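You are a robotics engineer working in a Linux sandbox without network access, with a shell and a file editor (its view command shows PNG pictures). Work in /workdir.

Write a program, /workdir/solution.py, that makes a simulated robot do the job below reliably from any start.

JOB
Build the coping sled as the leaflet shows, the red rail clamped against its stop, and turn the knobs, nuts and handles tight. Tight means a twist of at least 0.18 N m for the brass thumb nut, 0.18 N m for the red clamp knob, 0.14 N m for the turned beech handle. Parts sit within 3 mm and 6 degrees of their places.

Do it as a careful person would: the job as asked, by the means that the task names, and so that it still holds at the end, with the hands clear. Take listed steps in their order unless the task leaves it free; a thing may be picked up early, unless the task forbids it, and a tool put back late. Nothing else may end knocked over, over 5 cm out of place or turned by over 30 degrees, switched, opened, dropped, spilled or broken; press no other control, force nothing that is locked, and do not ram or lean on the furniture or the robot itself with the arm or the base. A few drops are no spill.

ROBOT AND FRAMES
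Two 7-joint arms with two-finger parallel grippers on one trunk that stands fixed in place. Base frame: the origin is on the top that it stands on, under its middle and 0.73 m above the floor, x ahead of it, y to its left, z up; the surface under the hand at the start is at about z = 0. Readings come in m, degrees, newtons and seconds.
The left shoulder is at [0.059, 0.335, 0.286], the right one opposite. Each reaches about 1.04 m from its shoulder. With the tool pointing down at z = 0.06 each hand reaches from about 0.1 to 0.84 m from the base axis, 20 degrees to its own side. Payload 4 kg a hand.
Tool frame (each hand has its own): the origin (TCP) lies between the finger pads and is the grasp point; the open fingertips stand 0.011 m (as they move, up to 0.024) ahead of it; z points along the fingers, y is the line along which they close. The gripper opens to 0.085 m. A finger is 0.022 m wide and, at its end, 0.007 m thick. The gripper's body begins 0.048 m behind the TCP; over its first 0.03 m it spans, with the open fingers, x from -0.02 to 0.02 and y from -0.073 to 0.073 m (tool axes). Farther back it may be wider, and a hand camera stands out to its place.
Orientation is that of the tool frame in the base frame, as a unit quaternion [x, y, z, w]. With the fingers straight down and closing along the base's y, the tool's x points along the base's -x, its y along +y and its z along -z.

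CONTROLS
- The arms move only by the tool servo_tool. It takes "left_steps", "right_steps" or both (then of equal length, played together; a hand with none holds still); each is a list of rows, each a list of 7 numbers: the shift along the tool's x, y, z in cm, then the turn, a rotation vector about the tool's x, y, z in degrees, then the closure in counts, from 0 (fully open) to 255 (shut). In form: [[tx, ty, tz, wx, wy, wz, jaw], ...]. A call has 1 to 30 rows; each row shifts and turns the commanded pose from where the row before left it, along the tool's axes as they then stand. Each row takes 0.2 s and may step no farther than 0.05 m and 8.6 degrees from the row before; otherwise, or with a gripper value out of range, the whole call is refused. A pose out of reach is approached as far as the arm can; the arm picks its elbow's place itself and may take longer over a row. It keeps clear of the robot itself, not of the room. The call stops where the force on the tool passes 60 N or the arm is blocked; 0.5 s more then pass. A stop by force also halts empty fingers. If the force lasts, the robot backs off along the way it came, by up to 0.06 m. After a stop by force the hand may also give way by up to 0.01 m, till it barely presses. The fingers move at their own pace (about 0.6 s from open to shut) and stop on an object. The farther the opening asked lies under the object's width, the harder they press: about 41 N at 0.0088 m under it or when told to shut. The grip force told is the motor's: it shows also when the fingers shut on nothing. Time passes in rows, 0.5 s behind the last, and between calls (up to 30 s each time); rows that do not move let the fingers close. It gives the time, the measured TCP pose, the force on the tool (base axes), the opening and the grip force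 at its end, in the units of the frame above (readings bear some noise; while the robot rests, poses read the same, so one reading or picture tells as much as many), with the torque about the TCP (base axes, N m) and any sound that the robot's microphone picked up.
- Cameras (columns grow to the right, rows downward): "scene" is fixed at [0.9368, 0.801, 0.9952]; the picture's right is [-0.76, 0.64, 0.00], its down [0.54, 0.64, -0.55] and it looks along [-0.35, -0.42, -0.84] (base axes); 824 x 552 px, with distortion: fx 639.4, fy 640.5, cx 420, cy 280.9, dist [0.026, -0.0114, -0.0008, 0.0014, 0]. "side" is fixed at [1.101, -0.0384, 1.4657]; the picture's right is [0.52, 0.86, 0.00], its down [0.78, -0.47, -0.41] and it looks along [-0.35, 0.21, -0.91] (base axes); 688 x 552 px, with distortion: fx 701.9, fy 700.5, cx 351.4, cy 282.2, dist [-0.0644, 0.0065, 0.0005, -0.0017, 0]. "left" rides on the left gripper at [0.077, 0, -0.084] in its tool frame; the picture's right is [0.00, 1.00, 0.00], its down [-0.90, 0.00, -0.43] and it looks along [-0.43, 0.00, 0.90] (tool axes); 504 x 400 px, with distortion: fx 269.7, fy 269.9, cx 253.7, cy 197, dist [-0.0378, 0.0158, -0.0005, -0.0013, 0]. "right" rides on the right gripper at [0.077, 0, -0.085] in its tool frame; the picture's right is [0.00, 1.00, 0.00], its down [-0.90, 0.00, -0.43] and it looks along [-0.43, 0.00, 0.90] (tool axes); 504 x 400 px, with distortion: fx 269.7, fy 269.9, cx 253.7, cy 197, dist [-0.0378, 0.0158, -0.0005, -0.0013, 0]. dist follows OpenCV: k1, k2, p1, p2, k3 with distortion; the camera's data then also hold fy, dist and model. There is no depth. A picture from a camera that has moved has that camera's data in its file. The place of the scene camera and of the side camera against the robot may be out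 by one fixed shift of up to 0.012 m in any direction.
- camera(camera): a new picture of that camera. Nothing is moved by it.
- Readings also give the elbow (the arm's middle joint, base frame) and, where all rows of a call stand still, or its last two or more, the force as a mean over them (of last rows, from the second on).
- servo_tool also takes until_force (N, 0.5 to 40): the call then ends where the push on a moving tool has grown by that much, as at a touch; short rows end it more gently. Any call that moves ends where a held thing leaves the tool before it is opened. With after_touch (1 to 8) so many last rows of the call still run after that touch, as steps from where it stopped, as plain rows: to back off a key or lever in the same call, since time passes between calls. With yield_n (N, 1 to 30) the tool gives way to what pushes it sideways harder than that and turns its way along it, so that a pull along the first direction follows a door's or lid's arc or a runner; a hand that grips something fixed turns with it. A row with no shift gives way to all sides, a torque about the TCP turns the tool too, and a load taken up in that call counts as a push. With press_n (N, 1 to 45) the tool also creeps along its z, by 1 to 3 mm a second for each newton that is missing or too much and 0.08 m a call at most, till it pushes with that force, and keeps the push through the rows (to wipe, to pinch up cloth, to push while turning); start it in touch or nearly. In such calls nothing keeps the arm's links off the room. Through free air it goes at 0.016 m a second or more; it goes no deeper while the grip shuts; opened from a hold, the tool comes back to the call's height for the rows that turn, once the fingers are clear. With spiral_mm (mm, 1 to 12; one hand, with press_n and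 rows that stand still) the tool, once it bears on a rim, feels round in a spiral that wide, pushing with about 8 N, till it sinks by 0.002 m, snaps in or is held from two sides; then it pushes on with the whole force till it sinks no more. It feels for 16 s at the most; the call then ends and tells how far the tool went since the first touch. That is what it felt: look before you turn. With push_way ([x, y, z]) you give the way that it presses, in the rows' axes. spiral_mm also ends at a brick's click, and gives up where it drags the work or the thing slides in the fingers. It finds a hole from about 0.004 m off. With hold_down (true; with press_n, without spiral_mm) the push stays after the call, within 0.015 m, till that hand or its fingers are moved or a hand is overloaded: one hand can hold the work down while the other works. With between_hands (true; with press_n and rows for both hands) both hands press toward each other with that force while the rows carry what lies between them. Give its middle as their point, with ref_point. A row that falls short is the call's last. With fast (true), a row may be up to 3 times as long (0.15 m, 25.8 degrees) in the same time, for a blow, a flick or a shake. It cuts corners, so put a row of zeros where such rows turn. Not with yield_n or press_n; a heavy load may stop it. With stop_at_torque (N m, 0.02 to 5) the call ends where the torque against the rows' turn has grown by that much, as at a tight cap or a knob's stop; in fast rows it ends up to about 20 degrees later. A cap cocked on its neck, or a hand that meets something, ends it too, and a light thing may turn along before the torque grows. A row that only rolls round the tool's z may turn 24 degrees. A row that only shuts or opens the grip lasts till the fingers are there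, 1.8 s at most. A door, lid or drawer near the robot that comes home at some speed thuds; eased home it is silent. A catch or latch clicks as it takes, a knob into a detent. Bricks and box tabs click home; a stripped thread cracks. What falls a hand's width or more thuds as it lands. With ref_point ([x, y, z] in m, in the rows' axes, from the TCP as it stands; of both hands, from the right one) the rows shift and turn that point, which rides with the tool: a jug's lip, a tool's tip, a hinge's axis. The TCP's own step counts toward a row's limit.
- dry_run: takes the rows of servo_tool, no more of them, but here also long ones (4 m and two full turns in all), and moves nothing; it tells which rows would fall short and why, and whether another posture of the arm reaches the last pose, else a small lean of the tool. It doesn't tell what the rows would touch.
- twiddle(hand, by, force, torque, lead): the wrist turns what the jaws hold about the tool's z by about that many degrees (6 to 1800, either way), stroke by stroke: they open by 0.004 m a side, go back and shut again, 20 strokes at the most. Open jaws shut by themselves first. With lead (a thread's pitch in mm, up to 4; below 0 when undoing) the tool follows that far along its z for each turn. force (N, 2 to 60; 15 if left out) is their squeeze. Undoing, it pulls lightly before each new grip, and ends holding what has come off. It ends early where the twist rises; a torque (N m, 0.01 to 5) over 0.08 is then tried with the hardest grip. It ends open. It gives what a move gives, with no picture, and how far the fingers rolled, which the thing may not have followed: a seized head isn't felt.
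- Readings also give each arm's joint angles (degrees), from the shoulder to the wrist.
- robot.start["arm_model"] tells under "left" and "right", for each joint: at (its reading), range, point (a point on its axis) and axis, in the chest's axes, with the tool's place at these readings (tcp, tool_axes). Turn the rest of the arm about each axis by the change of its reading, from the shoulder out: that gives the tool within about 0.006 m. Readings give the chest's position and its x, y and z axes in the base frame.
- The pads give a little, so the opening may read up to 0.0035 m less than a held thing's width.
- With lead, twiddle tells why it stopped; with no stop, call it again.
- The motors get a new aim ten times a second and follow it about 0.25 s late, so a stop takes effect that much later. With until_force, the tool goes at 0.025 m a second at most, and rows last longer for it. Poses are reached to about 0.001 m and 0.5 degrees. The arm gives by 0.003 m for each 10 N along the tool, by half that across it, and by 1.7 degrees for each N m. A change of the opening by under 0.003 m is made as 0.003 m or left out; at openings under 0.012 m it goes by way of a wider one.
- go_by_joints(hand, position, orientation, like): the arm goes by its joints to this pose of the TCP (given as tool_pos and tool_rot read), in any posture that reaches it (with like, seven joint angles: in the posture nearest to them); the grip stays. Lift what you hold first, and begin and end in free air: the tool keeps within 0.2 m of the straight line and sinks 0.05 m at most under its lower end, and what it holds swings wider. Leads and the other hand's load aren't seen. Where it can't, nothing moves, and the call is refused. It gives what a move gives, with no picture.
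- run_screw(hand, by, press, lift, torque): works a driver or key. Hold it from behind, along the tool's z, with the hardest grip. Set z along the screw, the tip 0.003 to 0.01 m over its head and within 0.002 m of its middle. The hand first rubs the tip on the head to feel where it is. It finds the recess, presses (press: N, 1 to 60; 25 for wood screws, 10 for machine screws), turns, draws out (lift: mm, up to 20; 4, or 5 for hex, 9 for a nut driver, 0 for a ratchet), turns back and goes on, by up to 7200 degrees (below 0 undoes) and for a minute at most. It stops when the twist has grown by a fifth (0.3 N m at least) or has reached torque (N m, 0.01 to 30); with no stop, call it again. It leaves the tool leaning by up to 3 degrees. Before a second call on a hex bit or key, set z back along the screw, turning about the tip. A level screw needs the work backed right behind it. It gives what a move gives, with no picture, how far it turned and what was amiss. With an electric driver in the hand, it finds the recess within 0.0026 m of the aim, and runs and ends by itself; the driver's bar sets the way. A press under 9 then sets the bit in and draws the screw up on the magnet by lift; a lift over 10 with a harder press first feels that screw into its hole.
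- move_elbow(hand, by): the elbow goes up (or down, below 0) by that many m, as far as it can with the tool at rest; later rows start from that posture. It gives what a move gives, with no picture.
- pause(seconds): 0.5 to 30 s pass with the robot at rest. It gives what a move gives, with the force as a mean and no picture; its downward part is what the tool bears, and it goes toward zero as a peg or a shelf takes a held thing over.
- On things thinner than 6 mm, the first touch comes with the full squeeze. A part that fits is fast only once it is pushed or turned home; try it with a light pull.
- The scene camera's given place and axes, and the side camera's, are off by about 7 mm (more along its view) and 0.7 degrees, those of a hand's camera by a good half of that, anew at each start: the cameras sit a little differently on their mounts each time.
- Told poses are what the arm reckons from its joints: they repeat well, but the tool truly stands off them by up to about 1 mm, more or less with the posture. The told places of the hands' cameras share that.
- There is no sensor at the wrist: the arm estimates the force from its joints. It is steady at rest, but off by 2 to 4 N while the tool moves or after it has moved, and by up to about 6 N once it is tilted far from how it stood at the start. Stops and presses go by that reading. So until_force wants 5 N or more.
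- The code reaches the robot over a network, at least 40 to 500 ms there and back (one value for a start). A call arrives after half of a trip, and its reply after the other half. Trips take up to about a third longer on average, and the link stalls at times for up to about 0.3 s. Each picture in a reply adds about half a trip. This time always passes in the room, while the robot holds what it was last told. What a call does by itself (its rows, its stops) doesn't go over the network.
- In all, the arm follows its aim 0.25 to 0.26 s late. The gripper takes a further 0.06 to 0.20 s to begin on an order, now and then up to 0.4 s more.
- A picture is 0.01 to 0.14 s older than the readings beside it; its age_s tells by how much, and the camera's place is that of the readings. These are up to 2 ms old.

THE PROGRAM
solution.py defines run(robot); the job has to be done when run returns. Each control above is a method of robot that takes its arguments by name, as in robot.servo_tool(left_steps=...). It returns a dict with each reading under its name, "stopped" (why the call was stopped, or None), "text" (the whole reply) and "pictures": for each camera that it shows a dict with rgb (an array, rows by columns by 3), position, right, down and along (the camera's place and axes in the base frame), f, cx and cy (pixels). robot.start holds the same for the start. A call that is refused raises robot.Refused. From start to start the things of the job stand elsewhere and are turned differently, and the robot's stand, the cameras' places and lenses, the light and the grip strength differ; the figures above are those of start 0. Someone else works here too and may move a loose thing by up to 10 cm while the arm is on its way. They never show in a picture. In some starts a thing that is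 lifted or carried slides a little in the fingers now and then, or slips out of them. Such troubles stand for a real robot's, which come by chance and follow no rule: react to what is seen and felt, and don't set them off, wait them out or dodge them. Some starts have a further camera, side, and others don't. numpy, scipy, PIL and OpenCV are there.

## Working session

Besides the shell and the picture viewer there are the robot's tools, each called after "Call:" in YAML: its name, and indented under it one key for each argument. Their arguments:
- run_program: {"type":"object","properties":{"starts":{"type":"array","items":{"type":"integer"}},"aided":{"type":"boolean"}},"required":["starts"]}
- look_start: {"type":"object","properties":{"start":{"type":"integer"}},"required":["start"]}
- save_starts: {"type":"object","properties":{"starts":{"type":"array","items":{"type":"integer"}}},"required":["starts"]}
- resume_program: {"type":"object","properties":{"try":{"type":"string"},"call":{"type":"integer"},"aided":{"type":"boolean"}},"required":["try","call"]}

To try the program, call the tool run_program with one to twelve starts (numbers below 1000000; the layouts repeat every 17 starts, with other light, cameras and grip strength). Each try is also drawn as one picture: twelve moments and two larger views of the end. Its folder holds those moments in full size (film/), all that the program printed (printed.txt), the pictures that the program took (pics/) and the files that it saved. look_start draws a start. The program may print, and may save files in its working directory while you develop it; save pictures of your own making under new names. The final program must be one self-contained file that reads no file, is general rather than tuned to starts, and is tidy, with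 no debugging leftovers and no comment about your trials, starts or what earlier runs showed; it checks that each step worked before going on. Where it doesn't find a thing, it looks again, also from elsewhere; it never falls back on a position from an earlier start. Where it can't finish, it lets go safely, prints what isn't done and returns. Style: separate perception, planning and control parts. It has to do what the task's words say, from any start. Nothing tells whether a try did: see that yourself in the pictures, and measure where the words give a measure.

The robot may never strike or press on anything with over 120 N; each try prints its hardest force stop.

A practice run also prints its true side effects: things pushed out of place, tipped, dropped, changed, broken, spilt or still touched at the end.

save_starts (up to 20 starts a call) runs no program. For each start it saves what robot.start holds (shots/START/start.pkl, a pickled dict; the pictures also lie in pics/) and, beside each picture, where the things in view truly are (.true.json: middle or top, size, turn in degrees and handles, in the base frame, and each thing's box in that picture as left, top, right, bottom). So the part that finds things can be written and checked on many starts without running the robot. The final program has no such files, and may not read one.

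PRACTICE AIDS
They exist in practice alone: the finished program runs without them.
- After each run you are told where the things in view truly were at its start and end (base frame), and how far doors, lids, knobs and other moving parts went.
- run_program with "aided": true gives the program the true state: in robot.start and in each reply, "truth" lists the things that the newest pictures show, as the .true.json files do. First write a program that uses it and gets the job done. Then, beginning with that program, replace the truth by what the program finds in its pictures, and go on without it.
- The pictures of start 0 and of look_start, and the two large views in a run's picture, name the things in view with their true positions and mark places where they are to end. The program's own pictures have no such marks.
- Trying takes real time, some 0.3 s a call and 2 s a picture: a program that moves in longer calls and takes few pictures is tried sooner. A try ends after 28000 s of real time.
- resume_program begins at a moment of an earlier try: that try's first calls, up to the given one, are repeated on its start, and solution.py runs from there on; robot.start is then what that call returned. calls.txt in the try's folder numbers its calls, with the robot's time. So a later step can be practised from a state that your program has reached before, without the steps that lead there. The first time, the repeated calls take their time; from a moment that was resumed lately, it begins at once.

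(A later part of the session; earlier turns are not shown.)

Call:
run_program:
  starts: [36,37,39,40]

```text
start 36: the program ran to its end; ended at 2022 s after 879 calls; force stops 0; side effects: none; picture: runs/020_start36/film.png
truly, at the start (base frame, m): sled base middle [0.547, 0.17, 0.037], turned 172.0 degrees; amber visor middle [0.547, -0.238, 0.023], turned 177.0 degrees; red trial rail middle [0.487, -0.158, 0.02], turned 87.0 degrees; pine backer block middle [0.693, -0.137, 0.02], turned 116.0 degrees; clamp bar middle [0.443, 0.365, 0.015], turned 5.0 degrees; walnut fence block middle [0.689, -0.043, 0.015], turned -4.0 degrees; yellow locking peg middle [0.486, -0.084, 0.031], turned -34.0 degrees; black collar middle [0.6, 0.375, 0.014], turned -48.0 degrees; visor pillar middle [0.558, 0.411, 0.029], turned -172.0 degrees; nylon washer middle [0.663, 0.455, 0.02], turned 92.0 degrees; walnut fence block middle [0.409, -0.046, 0.015], turned 172.0 degrees; yellow locking peg middle [0.601, -0.119, 0.031], turned 91.0 degrees; black collar middle [0.715, 0.451, 0.005], turned 3.0 degrees; visor pillar middle [0.554, 0.521, 0.029], turned -107.0 degrees; nylon washer middle [0.603, 0.453, 0.02], turned 92.0 degrees; brass thumb nut middle [0.661, 0.515, 0.017], turned 92.0 degrees
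truly, at the end (base frame, m): sled base middle [0.545, 0.17, 0.037], turned -177.0 degrees; amber visor middle [0.549, 0.104, 0.057], turned -177.0 degrees; red trial rail middle [0.545, 0.164, 0.024], turned 2.0 degrees; pine backer block middle [0.509, 0.125, 0.024], turned -177.0 degrees; clamp bar middle [0.545, 0.19, 0.041], turned 3.0 degrees; walnut fence block middle [0.505, 0.209, 0.019], turned 3.0 degrees; yellow locking peg middle [0.508, 0.146, 0.027], turned 18.0 degrees; black collar middle [0.583, 0.191, 0.03], turned -108.0 degrees; visor pillar middle [0.434, 0.099, 0.033], turned 156.0 degrees; nylon washer middle [0.663, 0.109, 0.063], turned 40.0 degrees; walnut fence block middle [0.582, 0.212, 0.019], turned -177.0 degrees; yellow locking peg middle [0.51, 0.104, 0.027], turned 66.0 degrees; black collar middle [0.506, 0.188, 0.03], turned -152.0 degrees; visor pillar middle [0.663, 0.109, 0.033], turned -155.0 degrees; nylon washer middle [0.433, 0.098, 0.063], turned 40.0 degrees; brass thumb nut middle [0.663, 0.109, 0.074], turned 23.0 degrees
Looking again: the collar isn't gripped.
Looking again: the handle or the base isn't where it was.
The sled is built.

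start 37: the program ran to its end; ended at 1445 s after 710 calls; force stops 0; side effects: none; picture: runs/020_start37/film.png
truly, at the start (base frame, m): sled base middle [0.57, 0.19, 0.037], turned -16.0 degrees; amber visor middle [0.571, -0.243, 0.023], turned -178.0 degrees; red trial rail middle [0.503, -0.169, 0.02], turned 92.0 degrees; pine backer block middle [0.667, -0.162, 0.02], turned 92.0 degrees; clamp bar middle [0.451, 0.379, 0.015], turned -179.0 degrees; walnut fence block middle [0.677, -0.01, 0.012], turned -86.0 degrees; yellow locking peg middle [0.402, -0.065, 0.022], turned -174.0 degrees; black collar middle [0.496, 0.451, 0.014], turned -49.0 degrees; visor pillar middle [0.409, 0.417, 0.029], turned 136.0 degrees; nylon washer middle [0.656, 0.444, 0.02], turned 91.0 degrees; walnut fence block middle [0.545, -0.054, 0.015], turned -160.0 degrees; yellow locking peg middle [0.593, 0.064, 0.007], turned -178.0 degrees; black collar middle [0.555, 0.415, 0.014], turned 172.0 degrees; visor pillar middle [0.447, 0.42, 0.029], turned -31.0 degrees; nylon washer middle [0.596, 0.444, 0.02], turned 91.0 degrees; brass thumb nut middle [0.663, 0.49, 0.017], turned 135.0 degrees
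truly, at the end (base frame, m): sled base middle [0.567, 0.191, 0.037], turned -15.0 degrees; amber visor middle [0.584, 0.254, 0.057], turned -15.0 degrees; red trial rail middle [0.568, 0.197, 0.024], turned 165.0 degrees; pine backer block middle [0.615, 0.222, 0.024], turned -15.0 degrees; clamp bar middle [0.561, 0.172, 0.041], turned 165.0 degrees; walnut fence block middle [0.593, 0.142, 0.019], turned -15.0 degrees; yellow locking peg middle [0.61, 0.202, 0.027], turned -131.0 degrees; black collar middle [0.599, 0.162, 0.03], turned -114.0 degrees; visor pillar middle [0.695, 0.224, 0.033], turned -128.0 degrees; nylon washer middle [0.474, 0.285, 0.063], turned 81.0 degrees; walnut fence block middle [0.519, 0.161, 0.019], turned 165.0 degrees; yellow locking peg middle [0.621, 0.243, 0.027], turned -26.0 degrees; black collar middle [0.524, 0.182, 0.03], turned 146.0 degrees; visor pillar middle [0.474, 0.285, 0.033], turned 22.0 degrees; nylon washer middle [0.695, 0.224, 0.063], turned 52.0 degrees; brass thumb nut middle [0.695, 0.225, 0.074], turned 119.0 degrees
Looking again: the pillar slipped out.
The sled is built.

start 39: the program ran to its end; ended at 1476 s after 834 calls; force stops 0; side effects: none; picture: runs/020_start39/film.png
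truly, at the start (base frame, m): sled base middle [0.565, 0.161, 0.037], turned 176.0 degrees; amber visor middle [0.56, -0.219, 0.023], turned -174.0 degrees; red trial rail middle [0.488, -0.149, 0.02], turned 96.0 degrees; pine backer block middle [0.652, -0.133, 0.02], turned 96.0 degrees; clamp bar middle [0.464, 0.403, 0.015], turned -85.0 degrees; walnut fence block middle [0.507, 0.005, 0.013], turned -84.0 degrees; yellow locking peg middle [0.531, -0.042, 0.031], turned 51.0 degrees; black collar middle [0.538, 0.523, 0.014], turned 110.0 degrees; visor pillar middle [0.525, 0.358, 0.029], turned -31.0 degrees; nylon washer middle [0.688, 0.452, 0.02], turned 93.0 degrees; walnut fence block middle [0.661, -0.002, 0.015], turned 171.0 degrees; yellow locking peg middle [0.458, -0.075, 0.031], turned -175.0 degrees; black collar middle [0.455, 0.548, 0.014], turned -63.0 degrees; visor pillar middle [0.651, 0.399, 0.029], turned 178.0 degrees; nylon washer middle [0.628, 0.449, 0.02], turned 93.0 degrees; brass thumb nut middle [0.685, 0.512, 0.017], turned 93.0 degrees
truly, at the end (base frame, m): sled base middle [0.566, 0.164, 0.037], turned 175.0 degrees; amber visor middle [0.561, 0.099, 0.057], turned 175.0 degrees; red trial rail middle [0.566, 0.158, 0.024], turned -5.0 degrees; pine backer block middle [0.524, 0.125, 0.024], turned 175.0 degrees; clamp bar middle [0.568, 0.184, 0.041], turned 175.0 degrees; walnut fence block middle [0.531, 0.208, 0.019], turned -5.0 degrees; yellow locking peg middle [0.526, 0.145, 0.027], turned 65.0 degrees; black collar middle [0.606, 0.181, 0.03], turned 50.0 degrees; visor pillar middle [0.445, 0.109, 0.033], turned -61.0 degrees; nylon washer middle [0.446, 0.108, 0.063], turned 40.0 degrees; walnut fence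 block middle [0.608, 0.201, 0.019], turned -5.0 degrees; yellow locking peg middle [0.522, 0.104, 0.027], turned 167.0 degrees; black collar middle [0.529, 0.187, 0.03], turned -12.0 degrees; visor pillar middle [0.674, 0.088, 0.033], turned 146.0 degrees; nylon washer middle [0.675, 0.088, 0.063], turned 65.0 degrees; brass thumb nut middle [0.445, 0.108, 0.074], turned 9.0 degrees
The sled is built.

start 40: the program ran to its end; ended at 2119 s after 1156 calls; force stops 0; side effects: none; picture: runs/020_start40/film.png
truly, at the start (base frame, m): sled base middle [0.543, 0.22, 0.037], turned 6.0 degrees; amber visor middle [0.549, -0.218, 0.023], turned 179.0 degrees; red trial rail middle [0.56, -0.121, 0.02], turned -108.0 degrees; pine backer block middle [0.692, -0.13, 0.02], turned 171.0 degrees; clamp bar middle [0.465, 0.387, 0.015], turned 180.0 degrees; walnut fence block middle [0.645, -0.027, 0.015], turned -62.0 degrees; yellow locking peg middle [0.461, 0.031, 0.007], turned 7.0 degrees; black collar middle [0.715, 0.402, 0.005], turned 59.0 degrees; visor pillar middle [0.497, 0.554, 0.029], turned 104.0 degrees; nylon washer middle [0.67, 0.45, 0.02], turned 90.0 degrees; walnut fence block middle [0.544, -0.018, 0.015], turned 144.0 degrees; yellow locking peg middle [0.481, -0.046, 0.031], turned -46.0 degrees; black collar middle [0.482, 0.518, 0.014], turned 13.0 degrees; visor pillar middle [0.731, 0.346, 0.008], turned 62.0 degrees; nylon washer middle [0.61, 0.45, 0.02], turned 90.0 degrees; brass thumb nut middle [0.715, 0.521, 0.011], turned 38.0 degrees
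truly, at the end (base frame, m): sled base middle [0.544, 0.221, 0.037], turned 5.0 degrees; amber visor middle [0.538, 0.287, 0.057], turned 5.0 degrees; red trial rail middle [0.544, 0.227, 0.024], turned 5.0 degrees; pine backer block middle [0.578, 0.268, 0.024], turned -175.0 degrees; clamp bar middle [0.547, 0.201, 0.041], turned -175.0 degrees; walnut fence block middle [0.587, 0.184, 0.019], turned 5.0 degrees; yellow locking peg middle [0.576, 0.289, 0.027], turned 23.0 degrees; black collar middle [0.585, 0.205, 0.03], turned 31.0 degrees; visor pillar middle [0.424, 0.276, 0.033], turned 55.0 degrees; nylon washer middle [0.423, 0.275, 0.063], turned 63.0 degrees; walnut fence block middle [0.51, 0.176, 0.019], turned 5.0 degrees; yellow locking peg middle [0.58, 0.247, 0.027], turned -21.0 degrees; black collar middle [0.508, 0.198, 0.03], turned -48.0 degrees; visor pillar middle [0.652, 0.298, 0.033], turned 118.0 degrees; nylon washer middle [0.652, 0.297, 0.063], turned 71.0 degrees; brass thumb nut middle [0.652, 0.298, 0.074], turned -24.0 degrees
The sled is built.
```

```bash
cd /workdir; ls runs | tail -12; wc -l src/*.py; for r in runs/020*; do echo == $r; tail -3 $r/printed.txt; done
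```

```text
018_start26
018_start27
018_start28
018_start29
019_start30
019_start31
019_start32
019_start33
020_start36
020_start37
020_start39
020_start40
    18 src/00_head.py
   369 src/10_geometry.py
    41 src/12_hand.py
   179 src/14_kit.py
   238 src/20_camera.py
   149 src/22_fit.py
   250 src/24_search.py
   214 src/26_scene.py
    90 src/30_routes.py
   149 src/32_grips.py
   103 src/34_plans.py
   163 src/40_arm.py
   331 src/50_job.py
  2294 total
== runs/020_start36
Looking again: the collar isn't gripped.
Looking again: the handle or the base isn't where it was.
The sled is built.
== runs/020_start37
Looking again: the pillar slipped out.
The sled is built.
== runs/020_start39
The sled is built.
== runs/020_start40
The sled is built.
```

```bash
cd /workdir; for r in 020_start36 020_start40; do echo == $r; grep -v 'fly\|aim\|   w[0-9]\|gripped\|stroke\|>>\|screw from\|seen True\|twists' runs/$r/log.txt | cut -c1-170 | head -120; done
```

```text
== 020_start36
learnt; missing {}
STEP 0 fence clock 68.4 real 139 cpu 37
  t=68 move fence [ 0.409 -0.046  0.014] tilt 0 sc 0.87 left c1.0 tilts 0/0 w76 gaps 5/4 drop 0 -> place
   in: above -0.4 (depth -1.0 travel 43.4) side [-0.1 -0.5] F [1.8 0.4 3.4]
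STEP 1 fence clock 141.9 real 216 cpu 40
  t=142 move fence [ 0.689 -0.044  0.014] tilt 0 sc 0.80 right c1.1 tilts 15/15 w40 gaps 8/4 drop 0 -> place
   in: above -0.5 (depth -1.0 travel 43.4) side [-0.2  0.1] F [ 1.9 -1.6  1.9]
STEP 2 backer clock 189.5 real 270 cpu 41
  t=190 move backer [ 0.694 -0.137  0.019] tilt 0 sc 0.88 right c0.2 tilts 0/0 w36 gaps 8/4 drop 0 -> place
   in: above 0.0 (depth -1.0 travel 0) side [ 0.7 -0.4] F [2.9 0.3 2. ]
STEP 3 rail clock 232.4 real 323 cpu 43
  t=232 move rail [ 0.487 -0.158  0.019] tilt 0 sc 0.87 left c1.3 tilts 0/0 w36 gaps 8/4 drop 0 -> place
   in: above 0.3 (depth -1.0 travel 12) side [-0.2  0.2] F [1.1 0.6 5.4]
STEP 4 peg clock 289.1 real 387 cpu 46
  t=289 move peg [ 0.486 -0.084  0.03 ] tilt 0 sc 0.77 left c0.2 tilts 0/0 w15 gaps 8/4 drop 1 -> place
   backer miss [ 0.5 -0.6 -0. ]
   in: above 1.6 (depth 1.2 travel 30.2) side [ 0.  -0.3] F [2.3 0.8 3.6]
STEP 5 peg clock 330.6 real 434 cpu 47
  t=331 move peg [ 0.601 -0.12   0.03 ] tilt 0 sc 0.68 right c0.2 tilts 0/0 w15 gaps 8/4 drop 2 -> place
   backer miss [ 0.8 -0.3 -0. ]
   in: above 1.6 (depth 1.6 travel 30.2) side [ 0.4 -0.4] F [ 1.4 -1.2 -0.4]
STEP 6 collar clock 375.7 real 487 cpu 49
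  t=376 move collar [0.6   0.375 0.013] tilt 0 sc 0.68 left c0.6 tilts 0/0 w20 gaps 8/4 drop 0 -> place
   in: above -0.1 (depth -1.0 travel 31.4) side [-0.3 -0.3] F [0.9 0.8 4.5]
STEP 7 collar clock 424.1 real 547 cpu 51
  t=424 move collar [0.715 0.451 0.005] tilt 0 sc 0.72 left c1.0 tilts 0/0 w20 gaps 8/4 drop 5 -> place
   width 0.0079 0.02
   looked round [0.715 0.451 0.005] missing {}
  t=459 move collar [0.724 0.54  0.005] tilt 0 sc 0.68 left c1.0 tilts 15/15 w20 gaps 8/4 drop 0 -> place
   in: above 0.3 (depth -1.0 travel 31.4) side [-0.4  0.2] F [0.7 0.6 3.4]
STEP 8 bar clock 510.2 real 635 cpu 55
  t=510 move bar [0.443 0.364 0.014] tilt 0 sc 0.84 left c0.6 tilts 0/0 w26 gaps 8/4 drop 0 -> place
   in: above -0.4 (depth -1.0 travel 21.4) side [0.1 0.3] F [-0.4 -0.5  2. ]
STEP 9 knob clock 550.6 real 679 cpu 56
  t=551 move knob [0.631 0.577 0.022] tilt 0 sc 0.74 left c0.1 tilts 0/0 w37 gaps 8/4 drop 0 -> place
   in: above 6.6 (depth 6.9 travel 9.4) side [-0.1  0.6] F [0.9 0.7 1.4]
   tight with -37 deg to go, above 0.4
STEP 10 knob clock 704.1 real 935 cpu 58
  t=704 move knob [0.502 0.657 0.013] tilt 180 sc 0.64 left c9.1 tilts 45/45 w42 gaps 8/4 drop 0 -> rest 90 [0.54  0.675 0.019]
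   looked round [0.54  0.675 0.019] missing {}
  t=772 move knob [0.541 0.675 0.019] tilt 90 sc 0.55 left c3.6 tilts 45/45 w42 gaps 8/4 drop 0 -> rest 0 [0.581 0.675 0.013]
  t=816 move knob [0.581 0.676 0.013] tilt 0 sc 0.59 left c0.1 tilts 0/0 w37 gaps 8/4 drop 0 -> place
   in: above 8.3 (depth 6.9 travel 9.4) side [-0.3  0. ] F [-1.1  1.1  5.4]
   tight with -34 deg to go, above 1.7
STEP 11 pillar clock 984.9 real 1307 cpu 63
  t=985 move pillar [0.554 0.521 0.028] tilt 0 sc 0.72 left c0.1 tilts 0/0 w18 gaps 8/4 drop 0 -> place
   in: above -0.0 (depth -1.0 travel 61.4) side [ 0.2 -0.1] F [-2.3 -0.1  4.4]
STEP 12 pillar clock 1027.7 real 1353 cpu 64
  t=1028 move pillar [0.558 0.411 0.028] tilt 0 sc 0.64 left c0.1 tilts 0/0 w18 gaps 8/4 drop 0 -> place
   in: above 0.3 (depth -1.0 travel 61.4) side [-0.1  0.2] F [-1.1 -1.4  5.4]
STEP 13 visor clock 1069.6 real 1400 cpu 65
  t=1070 move visor [ 0.547 -0.239  0.023] tilt 0 sc 0.79 right c0.3 tilts 0/0 w48 gaps 8/4 drop 0 -> place
   in: above 0.3 (depth -1.0 travel 21.4) side [0.5 0.3] F [ 1.2 -0.9 -0.9]
STEP 14 washer clock 1111.6 real 1442 cpu 67
  t=1112 move washer [0.663 0.455 0.02 ] tilt 0 sc 0.69 left c0.2 tilts 0/0 w20 gaps 8/4 drop 2 -> place
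   in: above 1.5 (depth 2.0 travel 13.4) side [-0.3 -0.4] F [-0.5 -0.8  4.5]
STEP 15 washer clock 1155.4 real 1487 cpu 68
  t=1155 move washer [0.603 0.453 0.02 ] tilt 0 sc 0.80 left c0.2 tilts 0/0 w20 gaps 8/4 drop 2 -> place
   in: above 2.4 (depth 2.1 travel 13.4) side [-0.3 -0.3] F [0.3 0.3 1.3]
STEP 16 nut clock 1196.2 real 1536 cpu 70
  t=1196 move nut [0.661 0.515 0.017] tilt 0 sc 0.77 left c0.1 tilts 0/0 w26 gaps 8/4 drop 0 -> place
   in: above 5.3 (depth 5.9 travel 8.4) side [ 0.7 -0.2] F [-1.4  0.4  2. ]
   tight with -136 deg to go, above -5.0
STEP 17 nut clock 1385.8 real 1989 cpu 72
  t=1386 move nut [0.601 0.513 0.016] tilt 0 sc 0.77 left c0.1 tilts 0/0 w26 gaps 8/4 drop 0 -> place
   in: above 5.1 (depth 5.9 travel 8.4) side [-0.9  0.5] F [-2.2  0.1  0.8]
   tight with -96 deg to go, above -5.3
STEP 18 handle clock 1588.1 real 2540 cpu 74
  t=1588 move handle [0.404 0.442 0.024] tilt 89 sc 0.64 left c4.1 tilts 44/45 w32 gaps 8/4 drop 0 -> rest 0 [0.548 0.387 0.046]
   MISHAP the handle or the base isn't where it was
   looked round [0.404 0.442 0.024] missing {}
  t=1611 move handle [0.41  0.443 0.025] tilt 87 sc 0.71 left c4.0 tilts 42/45 w32 gaps 8/4 drop 0 -> rest 0 [0.548 0.387 0.046]
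   looked round [0.548 0.387 0.046] missing {}
  t=1669 move handle [0.549 0.388 0.046] tilt 0 sc 0.53 left c0.1 tilts 0/0 w32 gaps 8/4 drop 0 -> place
   in: above 8.9 (depth 8.9 travel 11.4) side [ 0.1 -0.1] F [ 0.6 -1.   2.2]
   tight with -84 deg to go, above -0.4
STEP 19 handle clock 1798.3 real 2892 cpu 80
  t=1798 move handle [0.425 0.527 0.025] tilt 87 sc 0.73 left c4.1 tilts 42/45 w32 gaps 8/4 drop 0 -> rest 0 [0.548 0.387 0.046]
   looked round [0.548 0.387 0.046] missing {}
  t=1857 move handle [0.547 0.388 0.046] tilt 0 sc 0.52 left c0.1 tilts 0/0 w32 gaps 8/4 drop 0 -> place
   in: above 9.4 (depth 8.9 travel 11.4) side [-0.4 -0.1] F [-1.7 -1.2  0.9]
   tight with -115 deg to go, above -2.1
   final fence kept [ 0.6 -0.2  0.4] seen (np.float64(0.65), array([0.8, 0.5, 0.4]))
   final fence kept [0.5 0.6 0.6] seen None
   final backer kept [ 0.8 -0.5  0.5] seen None
   final rail kept [1.2 1.4 1. ] seen (np.float64(0.66), array([0.8, 1.5, 1.1]))
   final peg kept [ 0.4 -0.4  0.1] seen (np.float64(0.57), array([ 0.3, -0.1,  0.2]))
   final peg kept [0.4 0.1 0.2] seen None
   final collar kept [ 0.1 -0.1  0. ] seen None
   final collar kept [ 0.1 -0.1  0.1] seen None
   final bar kept [ 0.2 -0.1  0.1] seen (np.float64(0.72), array([ 0.3, -0. ,  0.1]))
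   final knob kept [0.2 0.  0.6] seen (np.float64(0.69), array([0.1, 0.7, 0.5]))
   final knob kept [ 0.3 -0.3  0.5] seen (np.float64(0.72), array([0.1, 0.3, 0.6]))
   final pillar kept [0.7 0.1 0.3] seen None
   final pillar kept [0.5 0.2 0.3] seen None
   final visor kept [ 0.3 -0.2  0.2] seen (np.float64(0.66), array([0.5, 0.2, 0.2]))
   final washer kept [ 0.  -0.1  0. ] seen None
   final washer kept [0.4 0.  0.1] seen None
   final nut kept [0.2 0.3 0.2] seen (np.float64(0.69), array([0.6, 1. , 0.2]))
   final nut kept [0.3 0.  0.1] seen (np.float64(0.71), array([0.3, 0.1, 0.3]))
   final handle kept [0.5 0.2 0.2] seen (np.float64(0.59), array([0.3, 0.6, 0.1]))
   final handle kept [0.4 0.4 0. ] seen (np.float64(0.6), array([0.1, 0.2, 0.3]))
== 020_start40
learnt; missing {'peg': 1}
STEP 0 fence clock 50.5 real 155 cpu 66
  t=50 move fence [ 0.545 -0.019  0.014] tilt 0 sc 0.73 left c0.8 tilts 0/0 w40 gaps 8/4 drop 0 -> place
   in: above -0.2 (depth -1.0 travel 43.4) side [0.2 0.1] F [-2.2  0.   5. ]
STEP 1 fence clock 114.8 real 219 cpu 69
  t=115 move fence [ 0.645 -0.027  0.014] tilt 0 sc 0.75 left c1.1 tilts 15/15 w40 gaps 8/4 drop 0 -> place
   in: above -0.1 (depth -1.0 travel 43.4) side [0.  0.4] F [-1.7  0.2  5.3]
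STEP 2 backer clock 148.1 real 262 cpu 70
  t=148 move backer [ 0.692 -0.13   0.019] tilt 0 sc 0.80 right c1.3 tilts 30/30 w36 gaps 8/4 drop 0 -> place
   in: above 0.7 (depth -1.0 travel 0) side [0.2 0.4] F [ 0.  -0.8  1.6]
STEP 3 rail clock 185.9 real 303 cpu 71
  t=186 move rail [ 0.56  -0.121  0.019] tilt 0 sc 0.79 left c1.4 tilts 0/0 w36 gaps 8/4 drop 0 -> place
   in: above 0.1 (depth -1.0 travel 12) side [0.5 0. ] F [-1.5  0.   4.6]
STEP 4 peg clock 227.9 real 354 cpu 74
  t=228 move peg [ 0.482 -0.046  0.03 ] tilt 0 sc 0.62 left c0.3 tilts 0/0 w15 gaps 8/4 drop 3 -> place
   backer miss [ 0.5  0.4 -0. ]
   in: above 2.5 (depth 3.1 travel 30.2) side [-0.  -0.1] F [-2.   0.3  2.1]
STEP 5 peg clock 261.1 real 392 cpu 75
   NO PLAN
   surveyed, missing {'peg': 1}
   NO PLAN
   surveyed, missing {'peg': 1}
   NO PLAN
   surveyed, missing {}
  t=553 move peg [0.463 0.031 0.011] tilt 83 sc 0.42 right c9.2 tilts 7/0 w43 gaps 8/4 drop 0 -> rest 90 [ 0.553 -0.077  0.016]
  t=592 move peg [0.461 0.031 0.011] tilt 83 sc 0.53 right c9.8 tilts 7/15 w43 gaps 8/4 drop 1 -> rest 90 [ 0.553 -0.077  0.016]
   looked round [ 0.553 -0.077  0.016] missing {}
  t=649 move peg [ 0.549 -0.081  0.015] tilt 85 sc 0.54 left c2.7 tilts 40/45 w15 gaps 8/4 drop 6 -> place
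   backer miss [ 0.3 -0.9 -0. ]
   in: above 29.1 (depth 5.9 travel 30.2) side [ 0.6 -1.2] F [-4.6  1.3  5.5]
   backer miss [-0.2 -0.1 -0. ]
   in: above 29.2 (depth 5.9 travel 30.2) side [0.4 0.6] F [-3.5  0.7  0. ]
   backer miss [-0.1 -0.3 -0. ]
   in: above 6.1 (depth 5.9 travel 30.2) side [-0.6  1.2] F [-0.7 -0.1  2.2]
STEP 6 collar clock 709.0 real 932 cpu 189
  t=709 move collar [0.483 0.517 0.013] tilt 0 sc 0.74 left c0.6 tilts 0/0 w20 gaps 8/4 drop 0 -> place
   in: above -0.4 (depth -1.0 travel 31.4) side [0.2 0.2] F [-1.   1.1  4.5]
STEP 7 collar clock 743.4 real 971 cpu 192
  t=743 move collar [0.716 0.401 0.005] tilt 0 sc 0.73 left c0.8 tilts 0/0 w20 gaps 8/4 drop 0 -> place
   in: above 0.1 (depth -1.0 travel 31.4) side [ 0.6 -0. ] F [-3.2  1.5  3.1]
STEP 8 bar clock 775.5 real 1005 cpu 193
  t=776 move bar [0.466 0.386 0.014] tilt 0 sc 0.81 left c0.5 tilts 0/0 w26 gaps 8/4 drop 0 -> place
   in: above -0.2 (depth 0.1 travel 21.4) side [0.2 0.4] F [-1.7  0.2  1.5]
STEP 9 knob clock 806.2 real 1038 cpu 195
  t=806 move knob [0.682 0.584 0.022] tilt 0 sc 0.69 left c0.3 tilts 0/0 w37 gaps 8/4 drop 0 -> place
   in: above 7.0 (depth 6.9 travel 9.4) side [ 0.3 -0.6] F [-2.1  1.5  1.4]
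   tight with -35 deg to go, above 0.9
STEP 10 knob clock 943.0 real 1251 cpu 196
  t=943 move knob [0.615 0.643 0.019] tilt 89 sc 0.56 left c6.7 tilts 1/0 w42 gaps 8/4 drop 0 -> rest 90 [0.609 0.659 0.019]
   looked round [0.609 0.659 0.019] missing {}
  t=989 move knob [0.61  0.659 0.019] tilt 89 sc 0.55 left c3.6 tilts 44/45 w42 gaps 8/4 drop 0 -> rest 0 [0.609 0.659 0.013]
  t=1028 move knob [0.608 0.659 0.013] tilt 0 sc 0.63 left c0.1 tilts 0/0 w37 gaps 8/4 drop 0 -> place
   in: above 7.5 (depth 6.9 travel 9.4) side [ 0.2 -0.1] F [-1.6  0.6  3.8]
   tight with -31 deg to go, above 2.8
STEP 11 pillar clock 1189.1 real 1594 cpu 201
  t=1189 move pillar [0.498 0.553 0.028] tilt 0 sc 0.60 left c0.1 tilts 0/0 w18 gaps 8/4 drop 0 -> place
   in: above -0.1 (depth -1.0 travel 61.4) side [0.1 0.2] F [-1.8  1.   6.2]
STEP 12 pillar clock 1220.5 real 1639 cpu 202
  t=1220 move pillar [0.732 0.346 0.007] tilt 88 sc 0.43 left c3.2 tilts 32/60 w18 gaps 8/4 drop 0 -> place
   in: above -0.8 (depth -1.0 travel 61.4) side [ 0.3 -0.1] F [-2.4  0.7  0.3]
STEP 13 visor clock 1264.1 real 1700 cpu 203
  t=1264 move visor [ 0.55  -0.218  0.022] tilt 0 sc 0.73 left c0.7 tilts 15/15 w48 gaps 8/4 drop 0 -> place
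   in: above -0.1 (depth -1.0 travel 21.4) side [-0.5  0.4] F [0.2 0.6 1.1]
STEP 14 washer clock 1305.4 real 1751 cpu 206
  t=1305 move washer [0.67  0.449 0.019] tilt 0 sc 0.75 left c0.2 tilts 0/0 w20 gaps 8/4 drop 2 -> place
   in: above 2.3 (depth 2.1 travel 13.4) side [0.4 0. ] F [-1.2 -0.3  1.2]
STEP 15 washer clock 1335.9 real 1786 cpu 208
  t=1336 move washer [0.611 0.449 0.02 ] tilt 0 sc 0.76 left c0.2 tilts 0/0 w20 gaps 8/4 drop 2 -> place
   in: above 2.2 (depth 2.3 travel 13.4) side [-0.5  0.7] F [-1.1  0.3  0.8]
STEP 16 nut clock 1364.4 real 1817 cpu 209
  t=1364 move nut [0.556 0.511 0.016] tilt 0 sc 0.78 left c0.1 tilts 0/0 w26 gaps 8/4 drop 0 -> place
   in: above 5.8 (depth 5.9 travel 8.4) side [ 0.  -0.4] F [-0.8  0.7  1.5]
   tight with -576 deg to go, above -4.5
STEP 17 nut clock 1597.6 real 2473 cpu 211
  t=1598 move nut [0.715 0.521 0.011] tilt 41 sc 0.60 left c3.6 tilts 4/45 w26 gaps 8/4 drop 0 -> rest 0 [0.617 0.491 0.017]
  t=1628 move nut [0.617 0.491 0.016] tilt 0 sc 0.78 left c0.1 tilts 0/0 w26 gaps 8/4 drop 0 -> place
   in: above 5.3 (depth 5.9 travel 8.4) side [-0.3 -0.1] F [ 1.5  0.8 -1.2]
   tight with -204 deg to go, above -3.1
STEP 18 handle clock 1834.2 real 3039 cpu 213
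  t=1834 move handle [0.445 0.452 0.025] tilt 89 sc 0.75 left c3.9 tilts 44/45 w32 gaps 8/4 drop 0 -> rest 0 [0.561 0.499 0.046]
  t=1866 move handle [0.561 0.497 0.046] tilt 0 sc 0.44 left c0.1 tilts 0/0 w32 gaps 8/4 drop 0 -> place
   in: above 8.6 (depth 8.9 travel 11.4) side [ 0.1 -0.1] F [0.  0.3 0.9]
   tight with -11 deg to go, above 4.9
STEP 19 handle clock 1952.2 real 3243 cpu 216
  t=1952 move handle [0.431 0.59  0.025] tilt 89 sc 0.64 left c4.5 tilts 29/60 w32 gaps 8/4 drop 0 -> rest 0 [0.545 0.499 0.046]
  t=1986 move handle [0.544 0.498 0.046] tilt 0 sc 0.61 left c0.1 tilts 0/0 w32 gaps 8/4 drop 0 -> place
   in: above 8.5 (depth 8.9 travel 11.4) side [0.3 0.1] F [-0.5  1.3  3. ]
   tight with -64 deg to go, above 2.9
   final fence kept [ 0.3 -0.2  0.1] seen None
   final fence kept [ 0.3 -0.2  0.2] seen (np.float64(0.65), array([0.4, 0.5, 0.3]))
   final backer kept [0.7 1.3 0.1] seen None
   final rail kept [0.4 0.3 0.1] seen (np.float64(0.64), array([0.6, 0.8, 0.5]))
   final peg kept [ 0.4 -0.1  0.1] seen (np.float64(0.69), array([ 0.2, -0.3,  0.2]))
   final peg kept [ 0.5 -0.4  0.2] seen None
   final collar kept [ 0.6 -0.2  0. ] seen None
   final collar kept [ 0.6 -0.4  0. ] seen None
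   final bar kept [ 0.4 -0.7  0.1] seen (np.float64(0.71), array([0.6, 0. , 0.6]))
   final knob kept [0.4 0.6 0.9] seen (np.float64(0.65), array([0.2, 0.2, 0.8]))
   final knob kept [0.4 0.8 0.7] seen (np.float64(0.68), array([0.1, 0.2, 0.7]))
   final pillar kept [ 0.6 -0.2  0.3] seen None
   final pillar kept [0.3 0.1 0.1] seen None
   final visor kept [ 0.5 -0.1  0.1] seen (np.float64(0.71), array([0.5, 0.3, 0.2]))
   final washer kept [0.6 0.  0. ] seen None
   final washer kept [0.5 0.2 0. ] seen None
   final nut kept [0.4 0.1 0.1] seen (np.float64(0.76), array([0.7, 0.5, 0.2]))
   final nut kept [0.4 0.2 0.1] seen (np.float64(0.76), array([0.1, 0.2, 0.1]))
   final handle kept [1.  1.  0.2] seen (np.float64(0.68), array([ 0.4, -0.1,  0.2]))
   final handle kept [0.7 0.7 0. ] seen (np.float64(0.65), array([ 0.2, -0. ,  0.2]))
```

```bash
cd /workdir; cat src/50_job.py
```

```text
# ======================================================================================================================
# The job
# ======================================================================================================================

SURVEY = {  # x, y and the camera's side, for upright looks from 0.21 m up that cover the bench ahead of the leaflet
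    "right": [(0.47, -0.03, 90), (0.62, -0.03, 90), (0.60, -0.10, 0), (0.46, -0.12, 0), (0.47, -0.2, -90),
              (0.62, -0.2, -90)],
    "left": [(0.47, 0.62, 90), (0.64, 0.62, 90), (0.66, 0.52, 0), (0.48, 0.52, 0), (0.47, 0.44, -90),
             (0.64, 0.44, -90), (0.55, 0.15, -90), (0.60, 0.19, 0), (0.55, 0.25, 90)],
}
BACK_CORNERS = {"left": (0.3, 0.58), "right": (0.3, -0.24)}
PARKED = {"left": pointing_down((0.5, 0.64, 0.24), 30), "right": pointing_down((0.5, -0.45, 0.24), -15)}
HOVER = 0.004  # over the top of a stud
FEELERS = [  # where a part is aimed, try by try: mm along the pads, mm across them and thirds of a degree
    (0, 0, 0), (0, 0, 0), (1, 0, 0), (-1, 0, 0), (0, 1, 1), (0, -1, -1), (2, 0, -1), (-2, 0, 1)]
PATIENCE = 900  # seconds that may be spent on one place
STROKE = 240  # degrees: whole lobes of a knob, and little enough for the swinging elbow to stay over the leaflet


class Job:
    def __init__(self, robot):
        self.scene = Scene()
        self.arms = {hand: Arm(robot, hand) for hand in SHOULDERS}
        self.tightened = set()  # places

    @property
    def clock(self):
        return max(arm.reply["clock"] for arm in self.arms.values())

    def hover(self, arm, target):
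        """Takes a hand over a tool pose, with the other hand out of the way."""
        for other in self.arms.values():
            if other is not arm and not other.parked:
                self.fly(other, PARKED[other.hand])
                other.parked = True
        arm.parked = False
        self.fly(arm, target)

    def fly(self, arm, target):
        path = flight(arm.hand, arm.pose, target, arm.roll, self.scene.relief(), arm.load)
        if path.t[0, 2] - arm.pose.t[2] > 0.005:
            arm.glide(path[0])
        arm.follow(path[1:])
        arm.lift_elbow()
        miss = path[-1].step_from(arm.pose)
        dbg(f'   fly {arm.hand} rows {len(path.t)} z {path.t[:,2].max():.3f} miss {np.linalg.norm(miss[3:])*1000:.1f} {np.degrees(np.linalg.norm(miss[:3])):.1f} j {arm.reading("joint angles").round()[3:]}', level=2)  #DEBUG
        if np.linalg.norm(miss[3:]) > 0.012 or np.linalg.norm(miss[:3]) > 0.05:
            dbg(f'   FLY MISS {np.linalg.norm(miss[3:])*1000:.1f} {np.degrees(np.linalg.norm(miss[:3])):.1f} j {arm.reading("joint angles").round()}', arm.reply["text"][-300:])  #DEBUG
            arm.follow(route(arm.hand, arm.pose, path[-1], arm.roll))

    def views_from(self, arm, poses):
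        views = []
        if not arm.load:
            arm.opening = FULL_OPENING
        for pose in poses:
            self.hover(arm, pose)
            views.append(arm.look())
        return views

    def survey(self, attempt):
        """Views of the whole bench, from other spots at each attempt; beside the leaflet too, once that is found."""
        views, shift = [], turn(UP, 100 * attempt)[:2, 0] * 0.02 * bool(attempt)
        for hand, looks in SURVEY.items():
            poses = [pointing_down((x + shift[0], y + shift[1], 0.21), yaw) for x, y, yaw in looks]
            if self.scene.named("leaflet"):
                poses = looks_at(BACK_CORNERS[hand] + shift, hand, self.scene.relief()) + poses
            views += self.views_from(self.arms[hand], poses)
        return views

    def look_round(self, spot):
        """Looks at a spot from several sides and brings the scene up to date there."""
        holding = [arm for arm in self.arms.values() if arm.load]
        looks = {arm: looks_at(spot, arm.hand, self.scene.relief()) for arm in holding or self.arms.values()}
        worth = {arm: sum(1 - 3 * np.linalg.norm((look.t - spot)[:2]) for look in looks[arm]) for arm in looks}
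        arm = max(looks, key=lambda arm: worth[arm] - 0.4 * arm.parked)
        views = self.views_from(arm, looks[arm])
        area = [np.clip(spot[k] + np.array([-0.2, 0.2]), *BENCH_AREA[k]) for k in (0, 1)]
        self.scene.review(views, area, arm.load)
        dbg_views('round', views, self.scene.things)  #DEBUG
        dbg('   looked round', spot.round(3), 'missing', self.scene.missing(arm.load))  #DEBUG

    def look_everywhere(self, attempt):
        views = self.survey(attempt)
        self.scene.review(views, BENCH_AREA)
        dbg_views('survey', views, self.scene.things)  #DEBUG
        dbg('   surveyed, missing', self.scene.missing())  #DEBUG

    def watch(self, arm, part=None, prior=resting):
        """One look from where the hand is, at the base, at a part and at what the hand holds."""
        view = arm.look()
        before = [self.scene.base.pose, part and part.pose, arm.load and arm.load.pose]  #DEBUG
        if arm.load:
            view.held = arm.load = fit_in_hand(arm.load, view)
        as_thought = self.scene.follow([view], 0.04, part, prior)
        arm.stand_by(view)
        dbg_watch(self.scene, arm, view, part, before)  #DEBUG
        return as_thought

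    def take(self, move):
        """Takes hold of a part; tells whether it lay as the move was planned for."""
        arm, part = self.arms[move.hand], move.part
        planned, start = part.pose, part.pose.inverse() @ move.start
        arm.opening = min(move.width + 2 * move.take_gap, FULL_OPENING)
        self.hover(arm, move.start @ move.grip)
        if not self.watch(arm, part):
            raise Mishap(f"the {part.name} or the base isn't where it was", planned.t)
        self.scene.settle([part])
        if not same_pose(part.kind, part.pose, planned, 0.002, 4):
            return False
        target = part.pose @ start @ move.grip
        arm.glide(raised(target, arm.pose.t[2]))
        if arm.feel(target, 8) > 0.003:
            raise Mishap(f"something is in the way of the {part.name}", part.pose.t)
        arm.settle(target)
        if not arm.shut_on(move.width):
            dbg('   width', arm.width, move.width)  #DEBUG
            arm.open(move.width + 2 * move.take_gap)
            raise Mishap(f"the {part.name} isn't gripped", part.pose.t)
        held = arm.pose.inverse() @ part.pose @ start
        dbg(f'   gripped w {arm.width*1000:.1f}/{move.width*1000:.1f} F {arm.reading("grasp_force")} off {((held.t-move.grip.inverse().t)*1000).round(1)}', level=2)  #DEBUG
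        arm.load = part.at(Pose(move.grip.R.T, held.t * (1, 0, 1) + move.grip.inverse().t * NORTH))
        self.scene.things.remove(part)
        return True

    def let_go(self, move):
        """Opens the hand and lifts it away; gives the part, where it was left."""
        arm = self.arms[move.hand]
        part = arm.load.at(arm.pose @ arm.load.pose)
        arm.open(move.width + 2 * move.leave_gap)
        self.scene.things.append(part)
        self.fly(arm, arm.pose)
        return part

    def rest(self, move):
        """Sets the held part down on free ground."""
        arm = self.arms[move.hand]
        self.hover(arm, move.end @ move.grip)
        self.watch(arm)
        target = move.end.shifted((move.drop or -0.001) * UP) @ arm.load.pose.inverse()
        arm.glide(raised(target, arm.pose.t[2]))
        arm.feel(target.shifted(0.006 * UP), 6)
        arm.feel(target, 5, gently=True)
        part = self.let_go(move)
        part.pose, part.rests = move.end, part.rests + 1
        if not self.watch(arm, part) or part.pose.tilt > 10:
            self.look_round(move.end.t)
        self.scene.settle([part])

    def put_back(self, move):
        self.rest(replace(move, end=move.start, leave_gap=move.take_gap, drop=0))

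    def seat(self, move, short=0.0):
        """The tool's pose for the held part to sit in its place, or so many millimetres short of its stop."""
        place, load = move.goal.place, self.arms[move.hand].load
        on_base = Pose(turn(UP, heading(move.goal.base.R.T @ move.end.R[:, 0])), place.pose.t + short * MM * NORTH)
        return self.scene.base.pose @ on_base @ load.pose.inverse()

    def insert(self, move):
        """Lowers the held part into its place, or onto its thread, feeling about if it is stopped on the way.
        Tells whether it is in, or so far in that it finds its own way once it is let go of."""
        arm, place = self.arms[move.hand], move.goal.place
        top = place.travel * MM
        depth = top - 0.0025 if place.pitch else move.drop or -0.001
        self.hover(arm, self.seat(move, place.slide))
        if not self.watch(arm):
            self.look_round(self.scene.base.pose.t)
            self.hover(arm, self.seat(move, place.slide))
            if not self.watch(arm):
                return False
        height = top + HOVER
        arm.glide(raised(self.seat(move, place.slide), arm.pose.t[2]))
        arm.feel(self.seat(move, place.slide).shifted(height * UP), 8)
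        for attempt, (along_pads, across, yaw) in enumerate(FEELERS):
            self.watch(arm)
            seat = self.seat(move, place.slide)
            shift = turn(UP, heading(arm.pose.R[:, 1])) @ (across, along_pads, 0) * MM
            entry = aim = seat.nudged(np.r_[0, 0, 0.006 * yaw, shift])
            miss = self.scene.backer_miss(place, arm.view)
            if miss is not None and height > top - 0.004:
                entry = aim.shifted(miss)
            elif miss is not None:  # the peg is in the backer and has taken it along
                entry = aim = seat.shifted((arm.pose.t - seat.t) * (1, 1, 0) - miss)
            arm.settle(entry.shifted(height * UP))
            if miss is not None: dbg('   backer miss', (miss*1000).round(1), level=2)  #DEBUG
            dbg(f'   aim miss {((arm.pose.t-aim.t)[:2]*1000).round(2)} {np.degrees(aim.step_from(arm.pose)[:3]).round(2)}', level=2)  #DEBUG
            entered = max(height - HOVER - 0.004, depth)
            if arm.feel(entry.shifted(entered * UP), 6, gently=True) < 0.002 and entered > depth:
                arm.feel(aim.shifted(depth * UP), 7)
            above = arm.pose.t[2] - seat.t[2]
            dbg(f'   in: above {above*1000:.1f} (depth {depth*1000:.1f} travel {place.travel}) side {((arm.pose.t-seat.t)[:2]*1000).round(1)} F {arm.reading("contact_force")}')  #DEBUG
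            if above < max(depth, 0) + 0.002 or above < top - 0.012 and attempt >= 3:
                return True
            height = min(above, top) + HOVER
            arm.glide(aim.shifted(height * UP))
        return False

    def screw(self, move, turns):
        """Screws the held part down by strokes, of which about so many turns are to go, and tightens it.
        It is taken as tight after two signs of that in a row, or three if they come early."""
        arm, place = self.arms[move.hand], move.goal.place
        arm.lift_elbow(0.05)
        start, low, idle = arm.pose, self.seat(move).t[2], [arm.twist]
        to_go, rolled, resists, signs = 360 * turns, 0, False, 0
        dbg(f'   screw from j7 {arm.roll} above {(start.t[2]-low)*1000:.1f} to go {to_go:.0f}', level=2)  #DEBUG
        for _ in range(int(to_go / STROKE) + 12):
            tightening = resists
            stopped = not tightening and arm.stroke(STROKE / 2 - rolled, place.pitch * MM)
            sign = tightening and arm.tighten(np.median(idle))
            turned = wrap(heading(start.R.T @ arm.pose.R[:, 0])) - rolled
            to_go, rolled, signs = to_go - turned, rolled + turned, sign and signs + sign
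            dbg(f'   stroke t={arm.reply["clock"]} to go {to_go:.0f} above {(arm.pose.t[2]-low)*1000:.1f} side {((arm.pose.t-start.t)[:2]*1000).round(1)} F {arm.reading("contact_force")} Tz {arm.twist} j7 {arm.roll} w {arm.width} elbow z {arm.reading("elbow")[2]:.2f} stop {stopped}', level=2)  #DEBUG
            if signs >= (2 if to_go < 150 else 3):
                dbg(f'   tight with {to_go:.0f} deg to go, above {(arm.pose.t[2]-low)*1000:.1f}')  #DEBUG
                self.tightened.add(place)
                arm.play([along(-LEAN / 2)])
                return
            resists = sign if tightening else stopped or to_go < 90
            back = 60 * round((rolled + STROKE / 2) / 60)
            arm.regrip(max(low - arm.pose.t[2], 0.001) if stopped or sign else LEAN, back, move.width)
            rolled -= back
            idle.append(arm.twist)
        if to_go < -720:
            print(f"Not sure: a {place.name} has had all its turns, but doesn't feel tight.")
            self.tightened.add(place)

    def leave_in_place(self, move):
        """Lets go of the held part at its place and looks at how it sits there."""
        arm, place, scene = self.arms[move.hand], move.goal.place, self.scene
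        part = self.let_go(move)
        left = scene.on_base(part)
        caught = place not in self.tightened if place.pitch else left.t[2] - place.pose.t[2] > move.drop + 0.002
        part.on_base = place.upright(left, place.pose.t[2])
        seen = self.watch(arm, part, placed)
        dbg(f'   left {part.name} seen {seen} {part.score:.2f} caught {caught} misses {np.round(place.misses(scene.on_base(part)),1)}')  #DEBUG
        redone = any(LEAFLET.index(other.place) > LEAFLET.index(place) for other in scene.built)
        blocks = [other for other in scene.unsecured if other.kind.form == "block"]
        if caught or redone or not seen or not scene.part_at(place) or scene.out_of_place(blocks, [arm.view], 1):
            self.look_round(part.pose.t)

    def advance(self, place):
        """Makes one move toward filling a place; tells whether there was any to make."""
        scene, part = self.scene, self.scene.part_at(place)
        if part and place.seats(scene.on_base(part)) and (place in self.tightened or not place.pitch):
            part.place, part.on_base = place, scene.on_base(part)
            return True
        self.tightened.discard(place)
        move = plan_hold(part, place, scene) if part else plan(place, scene)
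        if not move:
            return False
        dbg_move(self, move)  #DEBUG
        arm = self.arms[move.hand]
        if not self.take(move):
            return True
        if not move.goal.place:
            self.rest(move)
        elif part or self.insert(move):
            if place.pitch:
                left = place.misses(scene.on_base(part))[1] / place.pitch if part else place.turns
                self.screw(move, np.clip(left, 0, place.turns))
                dbg_after_screw(self, move)  #DEBUG
            if place.slide:
                arm.glide(raised(self.seat(move, -1.6), arm.pose.t[2]).shifted(0.0005 * UP))
            self.leave_in_place(move)
        else:
            arm.load.failed_by += (arm.hand,)
            self.put_back(move)
        return True

    def build(self):
        """Finds the kit, then fills the places in the leaflet's order as far as that works."""
        if not any(self.scene.learn(self.survey(attempt)) for attempt in range(3)):
            return
        dbg('learnt; missing', self.scene.missing())  #DEBUG
        spent, surveys = collections.Counter(), collections.Counter()
        while self.scene.open_places:
            place, began = self.scene.open_places[0], self.clock
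            if not spent[place] and not dbg_step(self, place): break  #DEBUG
            if self.clock > CFG.get('limit', 1e9): break  #DEBUG
            if spent[place] > PATIENCE or surveys[place] > 3:
                break
            try:
                if not self.advance(place):
                    dbg('   NO PLAN')  #DEBUG
                    surveys[place] += 1
                    self.look_everywhere(surveys[place])
            except Mishap as mishap:
                print(f"Looking again: {mishap}.")
                dbg(f"   MISHAP {mishap}")  #DEBUG
                self.lift_hands()
                self.look_round(mishap.spot)
            spent[place] += self.clock - began
        self.inspect()

    def inspect(self):
        """Looks the sled over from several sides and tells of parts that have left their places."""
        arm, built = self.arms["left"], self.scene.built
        views = self.views_from(arm, looks_at(self.scene.base.pose.t, arm.hand, self.scene.relief()))
        self.scene.follow(views, 0.12)
        dbg_final(self.scene, views, built)  #DEBUG
        for part in self.scene.out_of_place(built, views):
            print(f"Not sure: a {part.name} doesn't show in its place.")

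    def lift_hands(self):
        for arm in self.arms.values():
            if arm.pose.t[2] < 0.11:
                self.fly(arm, arm.pose)

    def finish(self):
        """Sets down whatever is still held, takes the hands clear and tells what isn't done."""
        for arm in self.arms.values():
            if arm.load:
                arm.load = None
                arm.feel(arm.pose.shifted(-arm.pose.t[2] * UP), 6)
                arm.open(arm.width + 0.008)
        self.lift_hands()
        for arm in self.arms.values():
            self.fly(arm, PARKED[arm.hand])
        undone = ", ".join(place.name for place in self.scene.open_places)
        print(f"Not built in: {undone}." if undone else "The sled is built.")


def run(robot):
    job = Job(robot)
    try:
        job.build()
    except Exception as error:  # a refused move or the like; the hands still have to let go and get clear
        print(f"Stopping: {error!r}")
        import traceback; traceback.print_exc(file=sys.stdout)  #DEBUG
    job.finish()
```

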